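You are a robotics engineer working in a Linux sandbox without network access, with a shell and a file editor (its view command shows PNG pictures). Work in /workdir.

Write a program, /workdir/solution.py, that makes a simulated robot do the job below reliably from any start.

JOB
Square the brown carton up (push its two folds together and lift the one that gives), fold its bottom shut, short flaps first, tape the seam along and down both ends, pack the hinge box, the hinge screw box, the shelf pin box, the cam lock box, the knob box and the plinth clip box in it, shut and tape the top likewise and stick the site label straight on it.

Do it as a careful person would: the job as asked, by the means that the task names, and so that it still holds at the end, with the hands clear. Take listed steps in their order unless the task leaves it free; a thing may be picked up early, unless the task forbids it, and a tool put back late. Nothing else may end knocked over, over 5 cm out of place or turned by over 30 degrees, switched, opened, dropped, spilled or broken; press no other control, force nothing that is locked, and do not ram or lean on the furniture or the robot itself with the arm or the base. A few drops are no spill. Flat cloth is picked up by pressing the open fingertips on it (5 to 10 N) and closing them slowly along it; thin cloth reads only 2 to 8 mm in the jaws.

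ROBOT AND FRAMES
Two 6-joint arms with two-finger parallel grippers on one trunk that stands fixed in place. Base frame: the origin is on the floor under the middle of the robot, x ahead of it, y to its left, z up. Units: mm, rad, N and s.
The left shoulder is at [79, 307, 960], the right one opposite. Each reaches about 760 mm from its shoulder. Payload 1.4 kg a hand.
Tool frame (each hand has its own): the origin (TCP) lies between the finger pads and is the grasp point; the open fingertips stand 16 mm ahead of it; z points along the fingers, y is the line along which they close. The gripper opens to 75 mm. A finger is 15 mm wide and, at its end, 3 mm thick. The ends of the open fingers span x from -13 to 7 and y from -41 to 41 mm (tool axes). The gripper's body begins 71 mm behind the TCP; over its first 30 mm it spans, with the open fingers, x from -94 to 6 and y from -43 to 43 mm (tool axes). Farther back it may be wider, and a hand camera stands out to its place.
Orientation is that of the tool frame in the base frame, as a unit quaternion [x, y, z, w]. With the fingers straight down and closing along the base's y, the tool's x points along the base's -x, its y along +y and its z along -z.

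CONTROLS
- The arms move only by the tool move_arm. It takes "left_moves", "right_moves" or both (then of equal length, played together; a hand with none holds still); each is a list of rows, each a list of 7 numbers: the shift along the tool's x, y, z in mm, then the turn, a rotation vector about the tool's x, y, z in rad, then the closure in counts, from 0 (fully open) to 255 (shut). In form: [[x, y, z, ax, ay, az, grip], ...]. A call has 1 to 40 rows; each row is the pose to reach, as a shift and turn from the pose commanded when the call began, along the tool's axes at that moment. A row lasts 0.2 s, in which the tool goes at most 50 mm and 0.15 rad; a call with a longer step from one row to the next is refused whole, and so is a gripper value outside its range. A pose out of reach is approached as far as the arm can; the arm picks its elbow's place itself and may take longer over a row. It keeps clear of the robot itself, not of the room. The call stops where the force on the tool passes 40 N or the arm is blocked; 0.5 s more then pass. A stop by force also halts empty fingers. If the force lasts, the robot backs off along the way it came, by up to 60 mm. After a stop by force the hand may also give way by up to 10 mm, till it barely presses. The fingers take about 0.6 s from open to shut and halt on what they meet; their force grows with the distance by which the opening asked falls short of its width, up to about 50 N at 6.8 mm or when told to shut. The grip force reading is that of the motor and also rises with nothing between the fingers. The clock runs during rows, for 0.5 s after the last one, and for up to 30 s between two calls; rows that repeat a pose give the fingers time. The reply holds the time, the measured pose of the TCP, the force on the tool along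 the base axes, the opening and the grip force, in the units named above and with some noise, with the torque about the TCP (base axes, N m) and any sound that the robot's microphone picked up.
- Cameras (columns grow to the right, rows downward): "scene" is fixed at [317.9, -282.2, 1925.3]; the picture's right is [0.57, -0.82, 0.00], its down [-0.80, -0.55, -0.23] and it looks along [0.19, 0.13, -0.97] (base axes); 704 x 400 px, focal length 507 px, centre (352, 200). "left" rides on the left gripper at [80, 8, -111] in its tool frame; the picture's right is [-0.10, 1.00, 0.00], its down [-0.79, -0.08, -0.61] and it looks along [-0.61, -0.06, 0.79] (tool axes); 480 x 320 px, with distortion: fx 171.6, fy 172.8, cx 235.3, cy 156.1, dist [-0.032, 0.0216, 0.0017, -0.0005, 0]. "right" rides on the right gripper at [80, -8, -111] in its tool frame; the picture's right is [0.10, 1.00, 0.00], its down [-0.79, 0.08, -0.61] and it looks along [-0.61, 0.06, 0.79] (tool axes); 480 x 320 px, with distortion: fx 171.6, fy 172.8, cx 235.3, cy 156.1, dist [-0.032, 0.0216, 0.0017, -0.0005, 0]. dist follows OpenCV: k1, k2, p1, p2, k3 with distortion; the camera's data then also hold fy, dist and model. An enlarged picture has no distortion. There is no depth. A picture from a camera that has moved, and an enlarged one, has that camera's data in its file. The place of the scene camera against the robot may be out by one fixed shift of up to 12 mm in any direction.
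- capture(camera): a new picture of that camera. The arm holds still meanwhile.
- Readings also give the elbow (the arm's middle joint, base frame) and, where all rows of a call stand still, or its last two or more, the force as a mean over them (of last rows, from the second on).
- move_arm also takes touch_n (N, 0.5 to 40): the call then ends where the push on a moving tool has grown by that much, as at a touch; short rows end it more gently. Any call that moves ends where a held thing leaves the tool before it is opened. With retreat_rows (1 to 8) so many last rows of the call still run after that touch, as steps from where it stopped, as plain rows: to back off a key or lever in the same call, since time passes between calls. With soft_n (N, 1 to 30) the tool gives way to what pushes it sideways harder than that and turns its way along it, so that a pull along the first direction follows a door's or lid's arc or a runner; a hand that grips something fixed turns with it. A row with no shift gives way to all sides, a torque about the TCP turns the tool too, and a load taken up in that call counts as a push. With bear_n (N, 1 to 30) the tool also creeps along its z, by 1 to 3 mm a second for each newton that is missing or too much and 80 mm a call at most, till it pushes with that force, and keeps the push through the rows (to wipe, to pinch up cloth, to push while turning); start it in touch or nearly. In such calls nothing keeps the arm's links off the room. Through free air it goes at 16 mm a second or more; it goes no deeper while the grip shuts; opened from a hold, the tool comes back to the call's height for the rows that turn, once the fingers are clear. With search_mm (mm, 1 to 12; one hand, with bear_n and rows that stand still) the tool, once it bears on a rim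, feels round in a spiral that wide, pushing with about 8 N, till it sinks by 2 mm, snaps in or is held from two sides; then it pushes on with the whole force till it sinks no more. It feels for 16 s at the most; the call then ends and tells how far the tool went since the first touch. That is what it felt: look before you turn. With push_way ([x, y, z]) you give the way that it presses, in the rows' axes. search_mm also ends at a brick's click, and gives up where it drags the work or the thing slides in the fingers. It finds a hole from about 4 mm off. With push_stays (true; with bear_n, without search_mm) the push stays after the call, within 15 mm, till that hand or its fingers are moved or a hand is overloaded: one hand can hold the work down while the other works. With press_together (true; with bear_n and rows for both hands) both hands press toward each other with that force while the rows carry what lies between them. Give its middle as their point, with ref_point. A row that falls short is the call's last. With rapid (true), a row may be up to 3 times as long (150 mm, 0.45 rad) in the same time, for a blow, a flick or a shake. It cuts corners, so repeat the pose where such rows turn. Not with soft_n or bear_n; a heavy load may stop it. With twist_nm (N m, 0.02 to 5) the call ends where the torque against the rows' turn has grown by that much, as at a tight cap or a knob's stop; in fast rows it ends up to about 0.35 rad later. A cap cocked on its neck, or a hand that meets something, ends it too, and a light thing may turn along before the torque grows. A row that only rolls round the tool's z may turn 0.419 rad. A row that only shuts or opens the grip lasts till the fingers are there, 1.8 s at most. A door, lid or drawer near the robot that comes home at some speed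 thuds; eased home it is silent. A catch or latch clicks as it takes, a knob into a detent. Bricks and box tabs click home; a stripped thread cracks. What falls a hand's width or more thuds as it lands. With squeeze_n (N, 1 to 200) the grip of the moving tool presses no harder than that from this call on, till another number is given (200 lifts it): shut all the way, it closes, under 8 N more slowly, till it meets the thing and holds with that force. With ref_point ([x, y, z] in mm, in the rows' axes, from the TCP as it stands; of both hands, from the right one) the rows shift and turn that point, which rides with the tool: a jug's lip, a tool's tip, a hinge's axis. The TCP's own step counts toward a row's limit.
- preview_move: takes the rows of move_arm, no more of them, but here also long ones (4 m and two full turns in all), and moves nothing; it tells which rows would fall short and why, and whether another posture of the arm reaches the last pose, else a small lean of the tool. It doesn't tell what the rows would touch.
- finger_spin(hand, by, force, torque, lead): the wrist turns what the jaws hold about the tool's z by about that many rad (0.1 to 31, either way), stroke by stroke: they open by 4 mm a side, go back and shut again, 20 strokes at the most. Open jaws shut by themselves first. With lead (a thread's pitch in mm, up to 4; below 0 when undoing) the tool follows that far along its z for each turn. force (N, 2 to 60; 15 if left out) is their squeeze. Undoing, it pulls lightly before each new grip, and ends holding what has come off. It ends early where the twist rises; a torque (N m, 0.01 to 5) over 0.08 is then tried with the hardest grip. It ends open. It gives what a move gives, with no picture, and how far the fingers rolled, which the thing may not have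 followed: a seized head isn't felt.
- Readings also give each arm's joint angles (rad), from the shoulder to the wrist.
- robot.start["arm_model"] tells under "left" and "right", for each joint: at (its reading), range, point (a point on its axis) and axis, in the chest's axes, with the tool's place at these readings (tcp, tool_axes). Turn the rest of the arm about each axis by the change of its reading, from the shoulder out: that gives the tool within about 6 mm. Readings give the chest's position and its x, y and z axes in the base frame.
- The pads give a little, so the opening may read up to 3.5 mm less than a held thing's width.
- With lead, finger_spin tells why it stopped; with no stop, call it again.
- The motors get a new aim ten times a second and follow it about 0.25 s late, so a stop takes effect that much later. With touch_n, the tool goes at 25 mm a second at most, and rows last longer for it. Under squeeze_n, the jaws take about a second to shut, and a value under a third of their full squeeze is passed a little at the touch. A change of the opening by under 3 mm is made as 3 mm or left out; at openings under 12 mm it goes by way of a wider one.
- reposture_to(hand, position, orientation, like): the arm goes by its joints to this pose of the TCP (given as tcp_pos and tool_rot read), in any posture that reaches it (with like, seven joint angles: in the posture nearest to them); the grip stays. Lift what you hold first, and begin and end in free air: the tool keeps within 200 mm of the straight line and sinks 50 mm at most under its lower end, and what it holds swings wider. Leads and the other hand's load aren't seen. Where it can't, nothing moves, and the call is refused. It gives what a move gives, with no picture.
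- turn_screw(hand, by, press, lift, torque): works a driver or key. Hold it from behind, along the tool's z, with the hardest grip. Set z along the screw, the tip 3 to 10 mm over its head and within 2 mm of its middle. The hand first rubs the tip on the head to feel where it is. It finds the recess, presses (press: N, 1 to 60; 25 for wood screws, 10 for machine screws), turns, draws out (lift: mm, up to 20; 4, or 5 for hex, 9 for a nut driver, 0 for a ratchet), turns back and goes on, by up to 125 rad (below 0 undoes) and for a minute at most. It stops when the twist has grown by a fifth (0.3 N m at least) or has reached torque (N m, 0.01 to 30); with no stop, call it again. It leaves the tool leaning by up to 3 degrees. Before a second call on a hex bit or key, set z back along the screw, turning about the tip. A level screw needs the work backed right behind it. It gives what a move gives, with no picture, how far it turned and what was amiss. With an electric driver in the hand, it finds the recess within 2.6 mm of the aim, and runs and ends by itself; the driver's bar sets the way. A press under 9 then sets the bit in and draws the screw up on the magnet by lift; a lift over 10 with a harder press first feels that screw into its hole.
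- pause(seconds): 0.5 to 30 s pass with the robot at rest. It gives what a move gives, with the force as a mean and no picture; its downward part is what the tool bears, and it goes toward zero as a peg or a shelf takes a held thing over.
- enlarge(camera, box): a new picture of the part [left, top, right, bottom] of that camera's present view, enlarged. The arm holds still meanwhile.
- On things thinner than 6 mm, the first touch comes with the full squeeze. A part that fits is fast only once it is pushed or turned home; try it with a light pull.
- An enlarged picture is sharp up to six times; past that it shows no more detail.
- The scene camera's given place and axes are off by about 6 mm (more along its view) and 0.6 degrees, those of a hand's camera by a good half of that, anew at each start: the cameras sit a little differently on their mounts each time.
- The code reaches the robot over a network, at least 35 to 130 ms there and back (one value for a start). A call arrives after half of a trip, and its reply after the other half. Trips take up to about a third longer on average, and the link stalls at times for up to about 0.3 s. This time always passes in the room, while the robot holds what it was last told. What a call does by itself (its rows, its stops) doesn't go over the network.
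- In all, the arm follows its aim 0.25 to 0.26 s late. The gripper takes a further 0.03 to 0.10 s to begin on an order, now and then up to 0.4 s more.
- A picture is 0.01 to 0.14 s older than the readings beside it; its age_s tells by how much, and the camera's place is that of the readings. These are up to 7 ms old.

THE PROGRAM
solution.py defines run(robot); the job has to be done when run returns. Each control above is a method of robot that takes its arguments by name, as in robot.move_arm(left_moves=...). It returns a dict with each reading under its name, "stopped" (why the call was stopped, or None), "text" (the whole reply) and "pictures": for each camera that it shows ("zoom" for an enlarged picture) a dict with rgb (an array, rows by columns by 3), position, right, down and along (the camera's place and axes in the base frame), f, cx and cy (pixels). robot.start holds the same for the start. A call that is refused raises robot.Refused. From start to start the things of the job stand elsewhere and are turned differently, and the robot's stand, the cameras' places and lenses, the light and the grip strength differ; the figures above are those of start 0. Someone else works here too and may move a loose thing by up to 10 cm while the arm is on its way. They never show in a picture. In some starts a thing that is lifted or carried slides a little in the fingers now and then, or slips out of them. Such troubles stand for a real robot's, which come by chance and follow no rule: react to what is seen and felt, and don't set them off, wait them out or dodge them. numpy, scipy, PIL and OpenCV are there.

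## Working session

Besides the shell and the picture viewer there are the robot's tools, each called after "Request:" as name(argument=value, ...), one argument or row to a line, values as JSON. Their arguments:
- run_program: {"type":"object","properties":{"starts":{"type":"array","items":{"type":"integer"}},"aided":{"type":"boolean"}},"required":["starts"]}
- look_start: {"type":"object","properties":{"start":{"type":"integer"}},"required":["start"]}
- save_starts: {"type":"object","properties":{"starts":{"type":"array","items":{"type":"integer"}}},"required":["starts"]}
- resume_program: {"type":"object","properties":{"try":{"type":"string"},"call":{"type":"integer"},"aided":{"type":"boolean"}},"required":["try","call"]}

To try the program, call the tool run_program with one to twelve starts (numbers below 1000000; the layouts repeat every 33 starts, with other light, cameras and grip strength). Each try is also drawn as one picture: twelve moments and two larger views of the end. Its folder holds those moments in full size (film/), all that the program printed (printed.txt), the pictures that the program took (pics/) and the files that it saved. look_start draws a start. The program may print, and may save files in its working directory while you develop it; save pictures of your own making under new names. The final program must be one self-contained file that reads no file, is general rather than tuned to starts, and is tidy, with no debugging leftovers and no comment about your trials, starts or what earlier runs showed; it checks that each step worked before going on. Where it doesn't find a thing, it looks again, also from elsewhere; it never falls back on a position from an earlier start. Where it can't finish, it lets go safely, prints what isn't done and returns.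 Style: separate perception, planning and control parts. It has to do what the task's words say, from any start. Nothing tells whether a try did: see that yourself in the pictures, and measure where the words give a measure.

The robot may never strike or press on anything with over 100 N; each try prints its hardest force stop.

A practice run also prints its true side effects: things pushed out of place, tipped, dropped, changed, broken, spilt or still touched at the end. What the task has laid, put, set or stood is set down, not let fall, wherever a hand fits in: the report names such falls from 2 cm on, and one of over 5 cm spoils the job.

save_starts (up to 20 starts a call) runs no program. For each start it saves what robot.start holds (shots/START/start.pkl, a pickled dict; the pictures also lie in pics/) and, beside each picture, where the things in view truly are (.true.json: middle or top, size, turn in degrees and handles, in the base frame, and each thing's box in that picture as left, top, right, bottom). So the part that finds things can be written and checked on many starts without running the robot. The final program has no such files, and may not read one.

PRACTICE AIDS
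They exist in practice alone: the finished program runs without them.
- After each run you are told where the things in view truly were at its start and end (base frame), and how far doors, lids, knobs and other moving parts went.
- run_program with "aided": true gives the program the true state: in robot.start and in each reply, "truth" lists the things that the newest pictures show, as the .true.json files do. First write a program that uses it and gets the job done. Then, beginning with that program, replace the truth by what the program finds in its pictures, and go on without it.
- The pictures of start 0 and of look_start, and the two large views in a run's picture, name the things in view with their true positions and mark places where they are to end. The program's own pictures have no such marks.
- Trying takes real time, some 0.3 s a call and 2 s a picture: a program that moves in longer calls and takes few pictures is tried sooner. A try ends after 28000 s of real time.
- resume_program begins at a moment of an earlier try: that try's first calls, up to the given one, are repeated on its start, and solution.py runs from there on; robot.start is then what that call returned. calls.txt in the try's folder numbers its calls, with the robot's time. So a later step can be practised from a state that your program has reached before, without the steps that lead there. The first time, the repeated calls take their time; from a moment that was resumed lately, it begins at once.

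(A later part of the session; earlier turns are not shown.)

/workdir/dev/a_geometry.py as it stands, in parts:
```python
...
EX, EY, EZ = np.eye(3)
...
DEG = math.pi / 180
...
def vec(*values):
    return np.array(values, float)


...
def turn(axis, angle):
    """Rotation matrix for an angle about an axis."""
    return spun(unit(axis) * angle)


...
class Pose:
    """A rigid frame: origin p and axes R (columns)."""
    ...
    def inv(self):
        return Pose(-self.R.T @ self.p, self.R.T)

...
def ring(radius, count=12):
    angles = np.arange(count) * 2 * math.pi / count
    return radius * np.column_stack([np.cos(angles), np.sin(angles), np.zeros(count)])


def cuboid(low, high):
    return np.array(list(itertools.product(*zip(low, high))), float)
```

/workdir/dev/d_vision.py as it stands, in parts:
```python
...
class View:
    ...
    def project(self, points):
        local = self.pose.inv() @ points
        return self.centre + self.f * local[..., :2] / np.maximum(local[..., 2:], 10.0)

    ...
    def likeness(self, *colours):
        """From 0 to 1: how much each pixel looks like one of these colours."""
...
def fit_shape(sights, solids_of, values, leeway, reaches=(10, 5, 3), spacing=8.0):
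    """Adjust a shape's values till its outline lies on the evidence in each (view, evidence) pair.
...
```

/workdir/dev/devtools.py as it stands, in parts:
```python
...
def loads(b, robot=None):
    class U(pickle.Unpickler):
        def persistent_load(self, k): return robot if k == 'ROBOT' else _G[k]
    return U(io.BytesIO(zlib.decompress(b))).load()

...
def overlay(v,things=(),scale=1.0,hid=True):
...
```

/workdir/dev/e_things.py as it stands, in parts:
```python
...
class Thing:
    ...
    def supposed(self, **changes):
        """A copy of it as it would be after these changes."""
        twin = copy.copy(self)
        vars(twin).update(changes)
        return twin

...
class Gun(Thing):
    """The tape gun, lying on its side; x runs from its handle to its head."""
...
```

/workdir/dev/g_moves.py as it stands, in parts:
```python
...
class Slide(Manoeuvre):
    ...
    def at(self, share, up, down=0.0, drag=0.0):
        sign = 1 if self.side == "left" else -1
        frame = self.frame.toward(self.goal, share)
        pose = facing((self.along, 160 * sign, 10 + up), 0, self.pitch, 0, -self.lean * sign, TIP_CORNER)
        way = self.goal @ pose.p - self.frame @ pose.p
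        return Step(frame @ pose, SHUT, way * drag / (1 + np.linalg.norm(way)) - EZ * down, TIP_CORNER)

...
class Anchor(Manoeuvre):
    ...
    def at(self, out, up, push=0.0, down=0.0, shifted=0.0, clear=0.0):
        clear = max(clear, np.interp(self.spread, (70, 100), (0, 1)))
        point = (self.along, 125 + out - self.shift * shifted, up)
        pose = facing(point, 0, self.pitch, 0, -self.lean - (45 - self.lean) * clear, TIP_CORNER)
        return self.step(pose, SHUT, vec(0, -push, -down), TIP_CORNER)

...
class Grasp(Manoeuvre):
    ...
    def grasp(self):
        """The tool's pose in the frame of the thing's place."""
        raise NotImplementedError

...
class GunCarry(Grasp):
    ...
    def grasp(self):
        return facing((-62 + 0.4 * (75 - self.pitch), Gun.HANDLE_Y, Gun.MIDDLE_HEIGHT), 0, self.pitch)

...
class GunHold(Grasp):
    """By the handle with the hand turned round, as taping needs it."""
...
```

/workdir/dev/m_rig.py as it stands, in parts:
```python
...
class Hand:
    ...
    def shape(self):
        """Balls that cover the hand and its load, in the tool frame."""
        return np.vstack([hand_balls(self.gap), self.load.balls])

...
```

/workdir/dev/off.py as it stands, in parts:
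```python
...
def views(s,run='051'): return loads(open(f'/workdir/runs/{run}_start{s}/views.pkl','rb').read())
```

Request:
resume_program(
  try="073_start0",
  call=204,
  aided=true,
)

```text
start 0: the program ran to its end; ended at 349 s after 3 calls; force stops 0; side effects: site carton back bottom is still touched; site carton front bottom is still touched; site tape gun is still touched; picture: runs/076_start0/film.png
truly, at the start (base frame, mm): hinge box middle [407.0, 112.0, 758.0], turned -112.0 degrees; brown carton inside top [500.0, -270.0, 828.0], turned -90.0 degrees; hinge screw box middle [386.0, -28.0, 756.0], turned 164.0 degrees; shelf pin box middle [461.0, -96.0, 754.0], turned -159.0 degrees; cam lock box middle [628.0, 78.0, 757.0], turned -86.0 degrees; knob box middle [531.0, 67.0, 759.0], turned -2.0 degrees; plinth clip box middle [542.0, -88.0, 757.0], turned -89.0 degrees; site label middle [665.0, -25.0, 815.0], turned -90.0 degrees; brown carton left bottom flap middle [455.0, -235.0, 749.0], turned to 0.0 degrees (shut 90.0, open 0.0); brown carton front bottom flap middle [451.0, -270.0, 742.0], turned to 0.0 degrees (shut 90.0, open 0.0); brown carton left wall middle [545.0, -235.0, 749.0], turned to 2.0 degrees (shut 90.0, open 0.0); brown carton back bottom flap middle [451.0, -440.0, 752.0], turned to 0.0 degrees (shut 90.0, open 0.0); brown carton back wall middle [545.0, -440.0, 752.0], turned to 178.0 degrees (shut 90.0, open 0.0); brown carton left top flap middle [635.0, -235.0, 749.0], turned to 0.0 degrees (shut 90.0, open 0.0); brown carton front top flap middle [639.0, -270.0, 742.0], turned to 0.0 degrees (shut 90.0, open 0.0)
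truly, at the end (base frame, mm): brown carton middle [387.0, -314.0, 876.0], turned -69.0 degrees; hinge box middle [407.0, 112.0, 758.0], turned -112.0 degrees; brown carton inside top [468.0, -283.0, 921.0], turned -69.0 degrees; hinge screw box middle [386.0, -28.0, 756.0], turned 164.0 degrees; shelf pin box middle [460.0, -93.0, 754.0], turned -158.0 degrees; cam lock box middle [628.0, 78.0, 757.0], turned -86.0 degrees; knob box middle [531.0, 67.0, 759.0], turned -2.0 degrees; plinth clip box middle [542.0, -88.0, 757.0], turned -89.0 degrees; site label middle [665.0, -25.0, 815.0], turned -90.0 degrees; brown carton left bottom flap middle [439.0, -213.0, 923.0], turned to 90.5 degrees (shut 90.0, open 0.0); brown carton left wall middle [425.0, -172.0, 876.0], turned to 87.7 degrees (shut 90.0, open 0.0); red tape gun middle [550.0, -472.0, 1028.0], turned -22.0 degrees; brown carton front bottom flap middle [427.0, -299.0, 927.0], turned to 90.3 degrees (shut 90.0, open 0.0); brown carton back bottom flap middle [511.0, -273.0, 927.0], turned to 90.3 degrees (shut 90.0, open 0.0); brown carton back wall middle [551.0, -258.0, 876.0], turned to 92.3 degrees (shut 90.0, open 0.0); brown carton left top flap middle [425.0, -172.0, 787.0], turned to 0.0 degrees (shut 90.0, open 0.0)
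truly, parts that move: brown carton left bottom flap turns from 90 (shut) to 0 (open) degrees: 0 at the start, 0 to 166.5 on the way, 90.5 at the end; brown carton front bottom flap turns from 90 (shut) to 0 (open) degrees: 0 at the start, -1.5 to 90.3 on the way, 90.3 at the end; brown carton left wall turns from 90 (shut) to 0 (open) degrees: 2 at the start, 2 to 135 on the way, 87.7 at the end; brown carton back bottom flap turns from 90 (shut) to 0 (open) degrees: 0 at the start, -1.5 to 90.3 on the way, 90.3 at the end; brown carton back wall turns from 90 (shut) to 0 (open) degrees: 178 at the start, 45 to 178 on the way, 92.3 at the end; brown carton left top flap turns from 90 (shut) to 0 (open) degrees: 0 at the start, 0 to 0 on the way, 0 at the end; brown carton front top flap turns from 90 (shut) to 0 (open) degrees: 0 at the start, -0.9 to 2.3 on the way, -0.1 at the end; brown carton back top flap turns from 90 (shut) to 0 (open) degrees: 0 at the start, -0.5 to 2.7 on the way, 1.9 at the end
```

Request:
resume_program(
  try="073_start0",
  call=276,
  aided=true,
)

```text
start 0: the program ran to its end; ended at 462 s after 3 calls; force stops 0; side effects: site carton back bottom is still touched; site carton front bottom is still touched; site tape gun is still touched; picture: runs/077_start0/film.png
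truly, at the start (base frame, mm): hinge box middle [407.0, 112.0, 758.0], turned -112.0 degrees; brown carton inside top [500.0, -270.0, 828.0], turned -90.0 degrees; hinge screw box middle [386.0, -28.0, 756.0], turned 164.0 degrees; shelf pin box middle [461.0, -96.0, 754.0], turned -159.0 degrees; cam lock box middle [628.0, 78.0, 757.0], turned -86.0 degrees; knob box middle [531.0, 67.0, 759.0], turned -2.0 degrees; plinth clip box middle [542.0, -88.0, 757.0], turned -89.0 degrees; site label middle [665.0, -25.0, 815.0], turned -90.0 degrees; brown carton left bottom flap middle [455.0, -235.0, 749.0], turned to 0.0 degrees (shut 90.0, open 0.0); brown carton front bottom flap middle [451.0, -270.0, 742.0], turned to 0.0 degrees (shut 90.0, open 0.0); brown carton left wall middle [545.0, -235.0, 749.0], turned to 2.0 degrees (shut 90.0, open 0.0); brown carton back bottom flap middle [451.0, -440.0, 752.0], turned to 0.0 degrees (shut 90.0, open 0.0); brown carton back wall middle [545.0, -440.0, 752.0], turned to 178.0 degrees (shut 90.0, open 0.0); brown carton left top flap middle [635.0, -235.0, 749.0], turned to 0.0 degrees (shut 90.0, open 0.0); brown carton front top flap middle [639.0, -270.0, 742.0], turned to 0.0 degrees (shut 90.0, open 0.0)
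truly, at the end (base frame, mm): brown carton middle [391.0, -326.0, 876.0], turned -67.0 degrees; hinge box middle [407.0, 112.0, 758.0], turned -112.0 degrees; brown carton inside top [471.0, -292.0, 921.0], turned -67.0 degrees; hinge screw box middle [386.0, -28.0, 756.0], turned 164.0 degrees; shelf pin box middle [460.0, -93.0, 754.0], turned -158.0 degrees; cam lock box middle [628.0, 78.0, 757.0], turned -86.0 degrees; knob box middle [531.0, 67.0, 759.0], turned -2.0 degrees; plinth clip box middle [542.0, -88.0, 757.0], turned -89.0 degrees; site label middle [665.0, -25.0, 815.0], turned -90.0 degrees; brown carton left bottom flap middle [441.0, -218.0, 923.0], turned to 90.7 degrees (shut 90.0, open 0.0); red tape gun middle [549.0, -479.0, 1025.0], turned -67.0 degrees; brown carton left wall middle [423.0, -178.0, 876.0], turned to 91.2 degrees (shut 90.0, open 0.0); brown carton front bottom flap middle [431.0, -309.0, 927.0], turned to 90.3 degrees (shut 90.0, open 0.0); brown carton back bottom flap middle [510.0, -272.0, 927.0], turned to 90.3 degrees (shut 90.0, open 0.0); brown carton back wall middle [550.0, -255.0, 876.0], turned to 88.8 degrees (shut 90.0, open 0.0); brown carton right bottom flap middle [500.0, -363.0, 922.0], turned to 91.1 degrees (shut 90.0, open 0.0)
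truly, parts that move: brown carton left bottom flap turns from 90 (shut) to 0 (open) degrees: 0 at the start, 0 to 90.7 on the way, 90.7 at the end; brown carton front bottom flap turns from 90 (shut) to 0 (open) degrees: 0 at the start, 0 to 90.3 on the way, 90.3 at the end; brown carton left wall turns from 90 (shut) to 0 (open) degrees: 2 at the start, 2 to 92.1 on the way, 91.2 at the end; brown carton back bottom flap turns from 90 (shut) to 0 (open) degrees: 0 at the start, 0 to 90.3 on the way, 90.3 at the end; brown carton back wall turns from 90 (shut) to 0 (open) degrees: 178 at the start, 87.9 to 178 on the way, 88.8 at the end; brown carton left top flap turns from 90 (shut) to 0 (open) degrees: 0 at the start, 0 to 0 on the way, 0 at the end; brown carton front top flap turns from 90 (shut) to 0 (open) degrees: 0 at the start, -0.1 to 3.5 on the way, 1.3 at the end; brown carton right bottom flap turns from 90 (shut) to 0 (open) degrees: 91.1 at the start, 91.1 to 91.1 on the way, 91.1 at the end
```

```bash
cd /workdir && python3 -c "
import cv2,numpy as np
rows=[np.hstack([cv2.resize(im,(int(im.shape[1]*400/im.shape[0]),400)) for im in [cv2.imread(f'runs/{r}_start0/peek_{k}.jpg') for k in range(3)]]) for r in ('076','077')]
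w=min(r.shape[1] for r in rows); cv2.imwrite('/tmp/m.png',np.vstack([r[:,:w] for r in rows]))"; sed -n '1,/^def fit_shape/p' dev/d_vision.py
```

```text
# ======================================================================================
# Perception: pictures, colours and the fitting of shapes to them
# ======================================================================================

class View:
    """A picture with its camera; white is the colour that the table has in it."""

    def __init__(self, picture, camera="scene", read=None):
        self.camera, self.read = camera, read
        self.rgb = np.ascontiguousarray(picture["rgb"], np.uint8)
        axes = np.column_stack([picture["right"], picture["down"], picture["along"]])
        self.pose = self.told = Pose(picture["position"], Rotation.from_matrix(axes).as_matrix())
        self.f = vec(picture["f"], picture.get("fy", picture["f"]))
        self.centre = vec(picture["cx"], picture["cy"]) - 0.5
        self.size = vec(self.rgb.shape[1], self.rgb.shape[0])
        self.white = vec(150, 150, 150)
        self.hidden = np.zeros(self.rgb.shape[:2], np.float32)

    def project(self, points):
        local = self.pose.inv() @ points
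        return self.centre + self.f * local[..., :2] / np.maximum(local[..., 2:], 10.0)

    def mm_per_pixel(self, points):
        return np.maximum((points - self.pose.p) @ self.pose.R[:, 2], 10.0) / self.f[0]

    def rays(self, pixels):
        flat = (np.asarray(pixels, float) - self.centre) / self.f
        return np.concatenate([flat, np.ones(flat.shape[:-1] + (1,))], -1) @ self.pose.R.T

    def at_height(self, pixels, z):
        rays = self.rays(pixels)
        return self.pose.p + rays * (z - self.pose.p[2]) / rays[..., 2:]

    def box_round(self, points):
        """The part of the picture, in its own proportions, that holds these points."""
        pixels = self.project(np.asarray(points, float))
        low, high = np.clip(pixels.min(0), 0, self.size), np.clip(pixels.max(0), 0, self.size)
        half = self.size / 2 * float(np.clip(((high - low) / self.size).max(), 1 / 6, 1))
        middle = np.clip((low + high) / 2, half, self.size - half)
        return np.concatenate([middle - half, middle + half]).round()

    def hide(self, parts):
        """Mark as not seen what the hull of each group of balls covers."""
        for balls in parts:
            ahead = balls[(self.pose.inv() @ balls[:, :3])[:, 2] > balls[:, 3]]
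            rims = [Pose.aimed(ball[:3], ball[:3] - self.pose.p, self.pose.R[:, 0]) @ ring(ball[3] + 2)
                    for ball in ahead]
            if rims:
                fill_hull(self.hidden, self.project(np.vstack(rims)))

    def tone(self):
        """Redness, blueness and lightness against the table."""
        logs = np.log((cv2.GaussianBlur(self.rgb.astype(np.float32), (0, 0), 0.7) + 8) / (self.white + 8))
        return logs[..., 0] - logs[..., 1], logs[..., 2] - logs[..., 1], logs[..., 1]

    def likeness(self, *colours):
        """From 0 to 1: how much each pixel looks like one of these colours."""
        red, blue, light = self.tone
        found = []
        for colour in colours:
            grey = ramp(np.hypot(red, blue), 0.2, 0.1)
            if colour == "black":
                found.append(grey * ramp(light, -0.5, -0.9))
            elif colour == "white":
                found.append(grey * ramp(light, 0.0, 0.25))
            else:
                against = (red + 1j * blue) / complex(*COLOURS[colour])
                found.append(ramp(against.real, 0.25, 0.75) * ramp(against.real, 1.9, 1.5)
                             * ramp(np.abs(np.angle(against)), 0.4, 0.2))
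        return np.max(found, 0).astype(np.float32)


COLOURS = {"brown": (0.19, -0.26), "blue": (-0.2, 0.34), "red": (0.69, -0.06), "yellow": (0.165, -0.83),
           "green": (-0.245, -0.235), "orange": (0.54, -0.44), "amber": (0.385, -0.67), "scarlet": (0.94, -0.08)}


def ramp(values, none, full):
    return np.clip((values - none) / (full - none), 0, 1)


def fill_hull(image, pixels, value=1.0):
    corners = np.clip(np.round(pixels * 8), -1e5, 1e5).astype(np.int32)
    cv2.fillConvexPoly(image, cv2.convexHull(corners), value, shift=3)


def sample(image, pixels, outside=0.0):
    """The image's values at a table of pixel places."""
    pixels = np.asarray(pixels, np.float32)
    return cv2.remap(image, pixels[..., 0], pixels[..., 1], cv2.INTER_LINEAR, borderValue=outside)


def plane_grid(frame, half, step):
    """Points of a frame's xy plane: rows follow y and columns x."""
    x, y = np.meshgrid(*(np.arange(-round(h / step), round(h / step) + 1) * step for h in half))
    return frame @ np.stack([x, y, np.zeros_like(x)], -1)


def layers(solids):
    """Convex solids cut into a few level layers: the height of each, and the outlines in it."""
    clouds = [np.vstack([(solid[:, None] * share + solid * (1 - share)).reshape(-1, 3) for share in (0, 0.2, 0.4)])
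              for solid in solids]
    low, high = np.vstack(solids)[:, 2].min() - 0.1, np.vstack(solids)[:, 2].max() + 0.1
    bounds = np.linspace(low, high, 1 + int(np.clip((high - low) / 12, 1, 6)))
    for bottom, top in zip(bounds, bounds[1:]):
        parts = [cloud[(cloud[:, 2] >= bottom) & (cloud[:, 2] <= top), :2] for cloud in clouds]
        yield (bottom + top) / 2, [cv2.convexHull(part.astype(np.float32))[:, 0] for part in parts if len(part)]


def search_shape(sights, solids, centre, half, yaws, step):
    """Scored level frames, best first, at which the solids cover much evidence and have little round them."""
    span = int(np.linalg.norm(np.vstack(solids)[:, :2], axis=1).max() / step) + 5
    scores = []
    for height, outlines in layers(solids):
        points = plane_grid(Pose(centre + EZ * height), np.add(half, span * step), step)
        votes = voters = 0
        for view, evidence in sights:
            pixels = view.project(points)
            seen = 1 - sample(view.hidden, pixels, 1.0)
            votes, voters = votes + seen * (sample(evidence, pixels) - 0.4), voters + seen
        votes = votes / np.maximum(voters, max(1.0, len(sights) / 3))
        scores.append([])
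        for yaw in yaws:
            inside = np.zeros((2 * span + 1,) * 2, np.float32)
            for outline in outlines:
                fill_hull(inside, outline @ turn(EZ, yaw)[:2, :2].T / step + span)
            around = cv2.dilate(inside, np.ones((7, 7), np.uint8)) - inside
            kernel = inside / max(inside.sum(), 1) - 0.5 * around / max(around.sum(), 1)
            scores[-1].append(cv2.filter2D(votes, -1, kernel, borderType=cv2.BORDER_CONSTANT)[span:-span, span:-span])
    found = []
    for yaw, table in zip(yaws, np.mean(scores, 0)):
        _, score, _, place = cv2.minMaxLoc(table)
        shift = (place - (vec(*table.shape[::-1]) - 1) / 2) * step
        found.append((score, Pose.flat(*(centre[:2] + shift), centre[2], yaw)))
    return sorted(found, key=lambda entry: -entry[0])


class Marks:
    """Points along the outline of convex solids, and where the evidence ends near each of them."""

    def __init__(self, view, evidence, solids, reach, spacing):
        self.view = view
        corners = np.vstack(solids)
        pixels, cover = view.project(corners), np.zeros_like(view.hidden)
        ends, shares, first = [(0, 1)], [0.5], 0
        for solid in solids:
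            own = pixels[first:first + len(solid)]
            fill_hull(cover, own)
            hull = cv2.convexHull(own.astype(np.float32), returnPoints=False)[:, 0] + first
            for a, b in zip(hull, np.roll(hull, -1)):
                length = np.linalg.norm(pixels[b] - pixels[a]) * view.mm_per_pixel(corners[a])
                count = min(round(length / spacing), 60)
                ends += [(a, b)] * count
                shares += [(k + 0.5) / count for k in range(count)]
            first += len(solid)
        self.ends, self.shares = np.array(ends), np.array(shares)[:, None]
        points = self.points(corners)
        along = pixels[self.ends[:, 1]] - pixels[self.ends[:, 0]]
        normals = along[:, ::-1] * (1, -1) / (np.linalg.norm(along, axis=1, keepdims=True) + 1e-9)
        marks, scale = view.project(points), view.mm_per_pixel(points)[:, None]
        offsets = np.arange(-reach - 4, reach + 4.1, 0.5)
        lines = marks[:, None] + (normals / scale)[:, None] * offsets[:, None]
        covered = sample(view.hidden, lines, 1.0) > 0.1
        keep = (sample(cover, (marks + 2.5 * normals)[None])[0] < 0.5) & (scale[:, 0] * view.f[0] > 40)
        keep &= ~covered[:, np.abs(offsets) <= 3].any(1) & (np.arange(len(keep)) > 0)
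        falls = -ndimage.gaussian_filter1d(sample(evidence, lines), 2.5, axis=1, order=1) * 6.3
        falls[ndimage.maximum_filter1d(covered, 9, axis=1)] = 0
        peaks = falls * (falls == ndimage.maximum_filter1d(falls, 5, axis=1))
        best = np.argmax(peaks * (1 - 0.5 * np.abs(offsets) / (reach + 2)), axis=1)[keep]
        crest = np.maximum(falls[keep] - 0.7 * falls[keep, best, None], 1e-9) * (np.abs(offsets - offsets[best, None]) < 3)
        self.ends, self.shares, self.normals = self.ends[keep], self.shares[keep], (normals * scale)[keep]
        self.found = np.sum(lines[keep] * crest[..., None], 1) / crest.sum(1, keepdims=True)
        self.strong = falls[keep, best] > 0.25

    def points(self, corners):
        return corners[self.ends[:, 0]] * (1 - self.shares) + corners[self.ends[:, 1]] * self.shares

    def misses(self, corners):
        """How many millimetres the outline of these corners lies outside each clear edge."""
        return np.sum((self.view.project(self.points(corners)) - self.found) * self.normals, 1)[self.strong]


Fit = collections.namedtuple("Fit", "values agreement spread")


def fit_shape(sights, solids_of, values, leeway, reaches=(10, 5, 3), spacing=8.0):
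```

View /tmp/m.png

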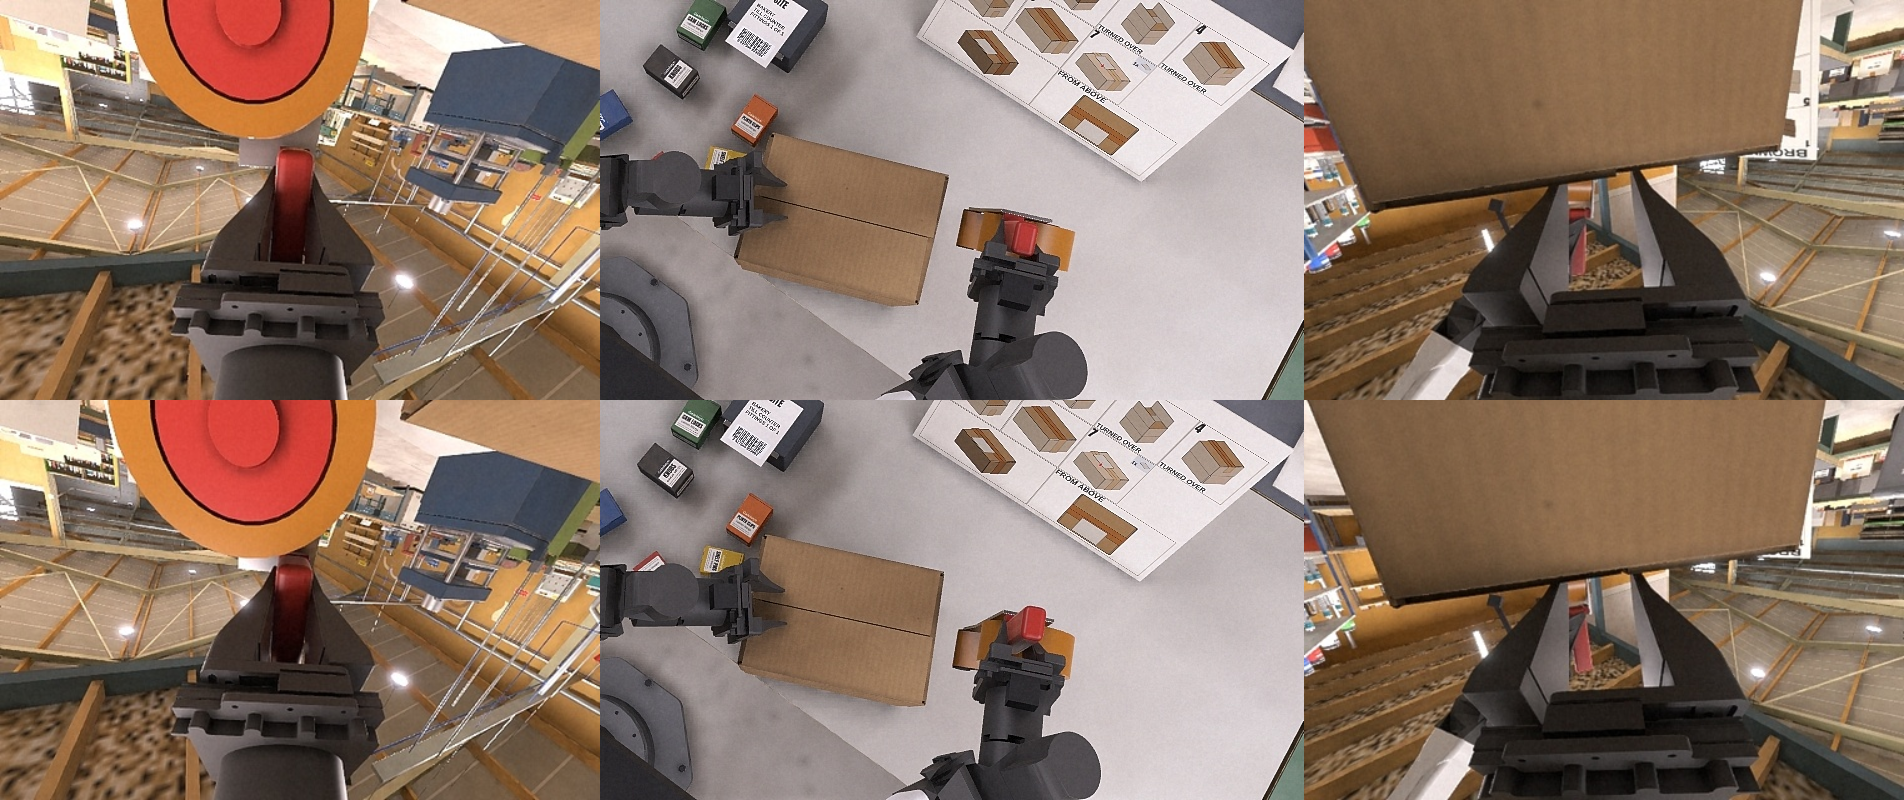

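```bash
cd /workdir && for d in runs/06[3-9]_start* runs/07[0-3]_start*; do awk -v d=$d '/plan GunHold/{k="H";n=0} /plan GunCarry/{k="C";n=0} /saw tape gun/{n++; if(n==2){s=s" "k":"$NF}} END{if(s!="")print d,s}' $d/log.txt 2>/dev/null; done; cat > /tmp/t.py <<'E'
exec(open('/workdir/dev/off.py').read()); exec(open('/workdir/dev/devtools.py').read())
ims=[]
for r in ('076','077'):
    at,(v,s,l)=loads(open(f'/workdir/runs/{r}_start0/views.pkl','rb').read())
    g=GunHold(Pose(),pitch=105).grasp()
    place=at@g.inv()
    im=v.rgb[...,::-1].copy()
    for rad,z in ((35,55),(53,54.5),(12,60)):
        p=v.project(place@(ring(rad,48)+(31.5,5,z)))
        cv2.polylines(im,[(p*8).round().astype(np.int32)],True,(0,255,0),1,cv2.LINE_AA,3)
    p=v.project(place@cuboid((-156, -31, 18), (-31, -9, 45)))
    for q in p: cv2.circle(im,tuple(int(x) for x in q),2,(255,255,0),-1)
    ims.append(np.hstack([im, cv2.cvtColor((v.likeness('scarlet')*255).astype(np.uint8),cv2.COLOR_GRAY2BGR)]))
    print(v.size, v.f, (place.inv()@v.pose).p)
cv2.imwrite('/tmp/m.png',np.vstack(ims))
E
python3 /tmp/t.py
```

```text
runs/064_start7  H:1,0/1.3
runs/065_start7  H:-2,-2/1.5
runs/068_start7  C:3,2/1.9
runs/069_start0  C:1,0/0.5
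runs/069_start1  C:2,-1/0.5
runs/069_start2  C:1,-2/0.3
runs/069_start3  C:0,-1/0.3
runs/069_start4  C:2,-2/0.6 H:-1,-1/-0.9
runs/069_start5  C:3,-2/1.0
runs/069_start6  C:-2,-5/0.0 H:-2,-1/0.8
runs/069_start7  C:1,-2/-0.2 H:1,-1/1.8
runs/071_start4  H:0,0/0.1 C:-1,-4/-0.6
runs/073_start0  C:7,-2/2.6 H:11,1/0.8 H:1,0/0.8 H:8,6/-0.1
runs/073_start1  C:2,-1/0.7 H:-1,1/1.0
runs/073_start2  C:2,1/0.4 H:4,5/1.1 H:1,2/1.2 C:1,-1/0.7
runs/073_start3  C:0,-1/0.6 H:0,0/0.6 H:2,0/1.0 C:-2,0/0.4
runs/073_start6  C:-1,-3/-0.1 H:0,0/1.5 H:-1,-1/1.5 H:2,0/2.0 H:0,-1/1.6
runs/073_start7  C:0,-4/0.6 H:1,1/1.5
runs/073_start8  C:-2,-3/0.5 H:1,0/1.0 H:2,1/1.2 H:0,1/0.7 C:1,-2/-0.0
[480. 320.] [170.9 170.9] [  5.6 -13.3 160.6]
[480. 320.] [170.9 170.9] [  5.4 -13.3 160.5]
```

View /tmp/m.png

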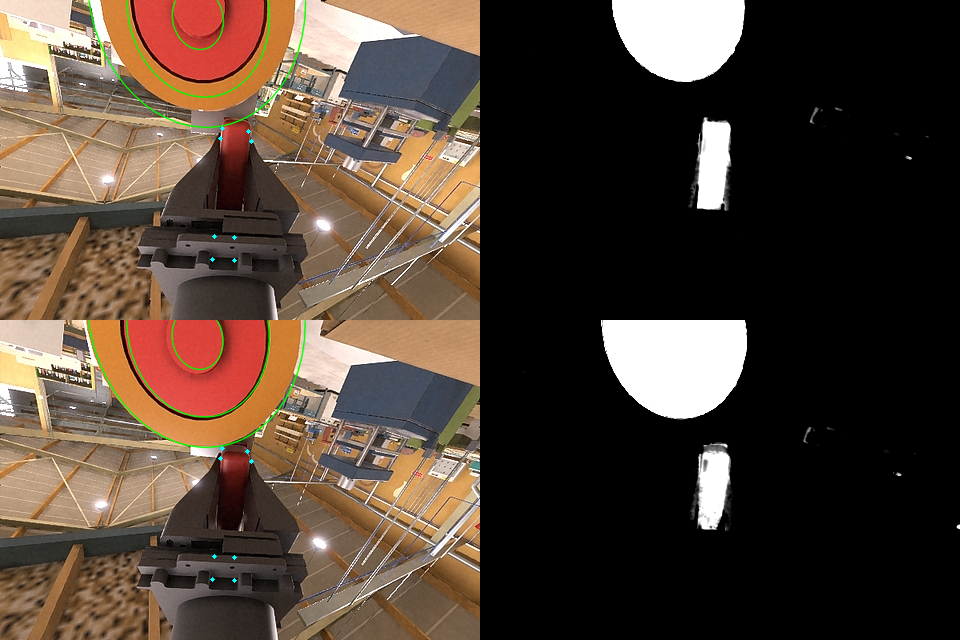

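```bash
cd /workdir && cat > /tmp/t.py <<'E'
exec(open('/workdir/dev/off.py').read()); exec(open('/workdir/dev/devtools.py').read())
ims=[]
for r,tr in (('076',(550,-472,1028)),('077',(549,-479,1025))):
    at,(v,s,l)=loads(open(f'/workdir/runs/{r}_start0/views.pkl','rb').read())
    g=GunHold(Pose(),pitch=105).grasp()
    for R,Z in ((35,55),(36,55),(35,57)):
      for handle in (0,1):
        shape=[ring(R,24)+(31.5,5,Z)]+[cuboid((-50, -31, 18), (-31, -9, 45))]*handle
        def place_of(val): return at@Pose(val[:3],turn(EY,val[3]))@g.inv()
        f=fit_shape([(v,v.likeness('scarlet'))],lambda val:[place_of(val)@x for x in shape],np.zeros(4),(8,2,2,0.2),(20,12,6,3),3.0)
        pl=place_of(f.values)
        print(r,R,Z,handle,f.values[:3],round(f.values[3]/DEG,1),round(f.agreement,2),f.spread[:3],round(f.spread[3]/DEG,1),'truth in gun',pl.inv()@vec(*tr),'roller off',(at@g.inv()).inv()@pl@Gun.ROLLER-Gun.ROLLER)
        if (R,Z,handle)==(35,55,1):
            G=Gun(); G.place=pl
            ims.append(np.hstack([overlay(v,[G.supposed(shape=shape)],400/320,False),overlay(s,[G],1,False)]))
cv2.imwrite('/tmp/m.png',np.vstack(ims))
E
python3 /tmp/t.py
```

```text
076 35 55 0 [ 5.3 -1.7  0.1] -6.9 1.0 [0.7 0.4 2. ] 2.0 truth in gun [-1.1 -2.4 29.6] roller off [  3.8   1.7 -20.5]
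076 35 55 1 [ 6.4 -1.2  2. ] -3.5 0.92 [0.8 0.5 1.6] 1.4 truth in gun [-2.9 -2.  28.4] roller off [  6.3   1.2 -11.3]
076 36 55 0 [ 5.5 -2.1  0.3] -9.4 1.0 [0.7 0.4 2. ] 2.0 truth in gun [-1.4 -2.9 31.5] roller off [  3.    2.1 -28.2]
076 36 55 1 [ 6.6 -1.6  2.1] -5.8 0.92 [0.8 0.5 1.6] 1.5 truth in gun [-3.1 -2.4 30.1] roller off [  6.    1.6 -18.5]
076 35 57 0 [ 4.6 -1.6  0.2] -8.2 1.0 [0.7 0.5 2. ] 1.9 truth in gun [-0.5 -2.3 30.9] roller off [  2.6   1.6 -24.8]
076 35 57 1 [ 6.3 -1.1  2.6] -3.5 0.9 [0.8 0.5 1.6] 1.4 truth in gun [-2.9 -1.8 29. ] roller off [  6.4   1.1 -12. ]
077 35 55 0 [-0.3 -1.3 -0.2] 2.0 1.0 [0.8 0.4 2. ] 1.8 truth in gun [-1.4 -2.2 30. ] roller off [-0.5  1.3  6.5]
077 35 55 1 [-0.5 -1.4 -0.7] 1.5 0.93 [0.6 0.4 1.4] 1.0 truth in gun [-1.1 -2.2 30. ] roller off [-0.7  1.4  5.2]
077 36 55 0 [-0.4 -1.8 -0.1] -0.1 1.0 [0.7 0.4 2. ] 1.7 truth in gun [-1.4 -2.6 31.8] roller off [-0.4  1.8 -0.4]
077 36 55 1 [-0.5 -1.8 -0.5] -0.5 0.93 [0.6 0.4 1.4] 1.0 truth in gun [-1.2 -2.6 31.7] roller off [-0.6  1.8 -1.3]
077 35 57 0 [-0.8 -1.3 -0.1] 0.6 1.0 [0.8 0.4 2. ] 1.7 truth in gun [-0.9 -2.1 31.3] roller off [-0.9  1.3  1.9]
077 35 57 1 [-0.9 -1.3 -0.2] 0.5 0.92 [0.7 0.4 1.4] 1.0 truth in gun [-0.9 -2.1 31.3] roller off [-0.9  1.3  1.7]
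```

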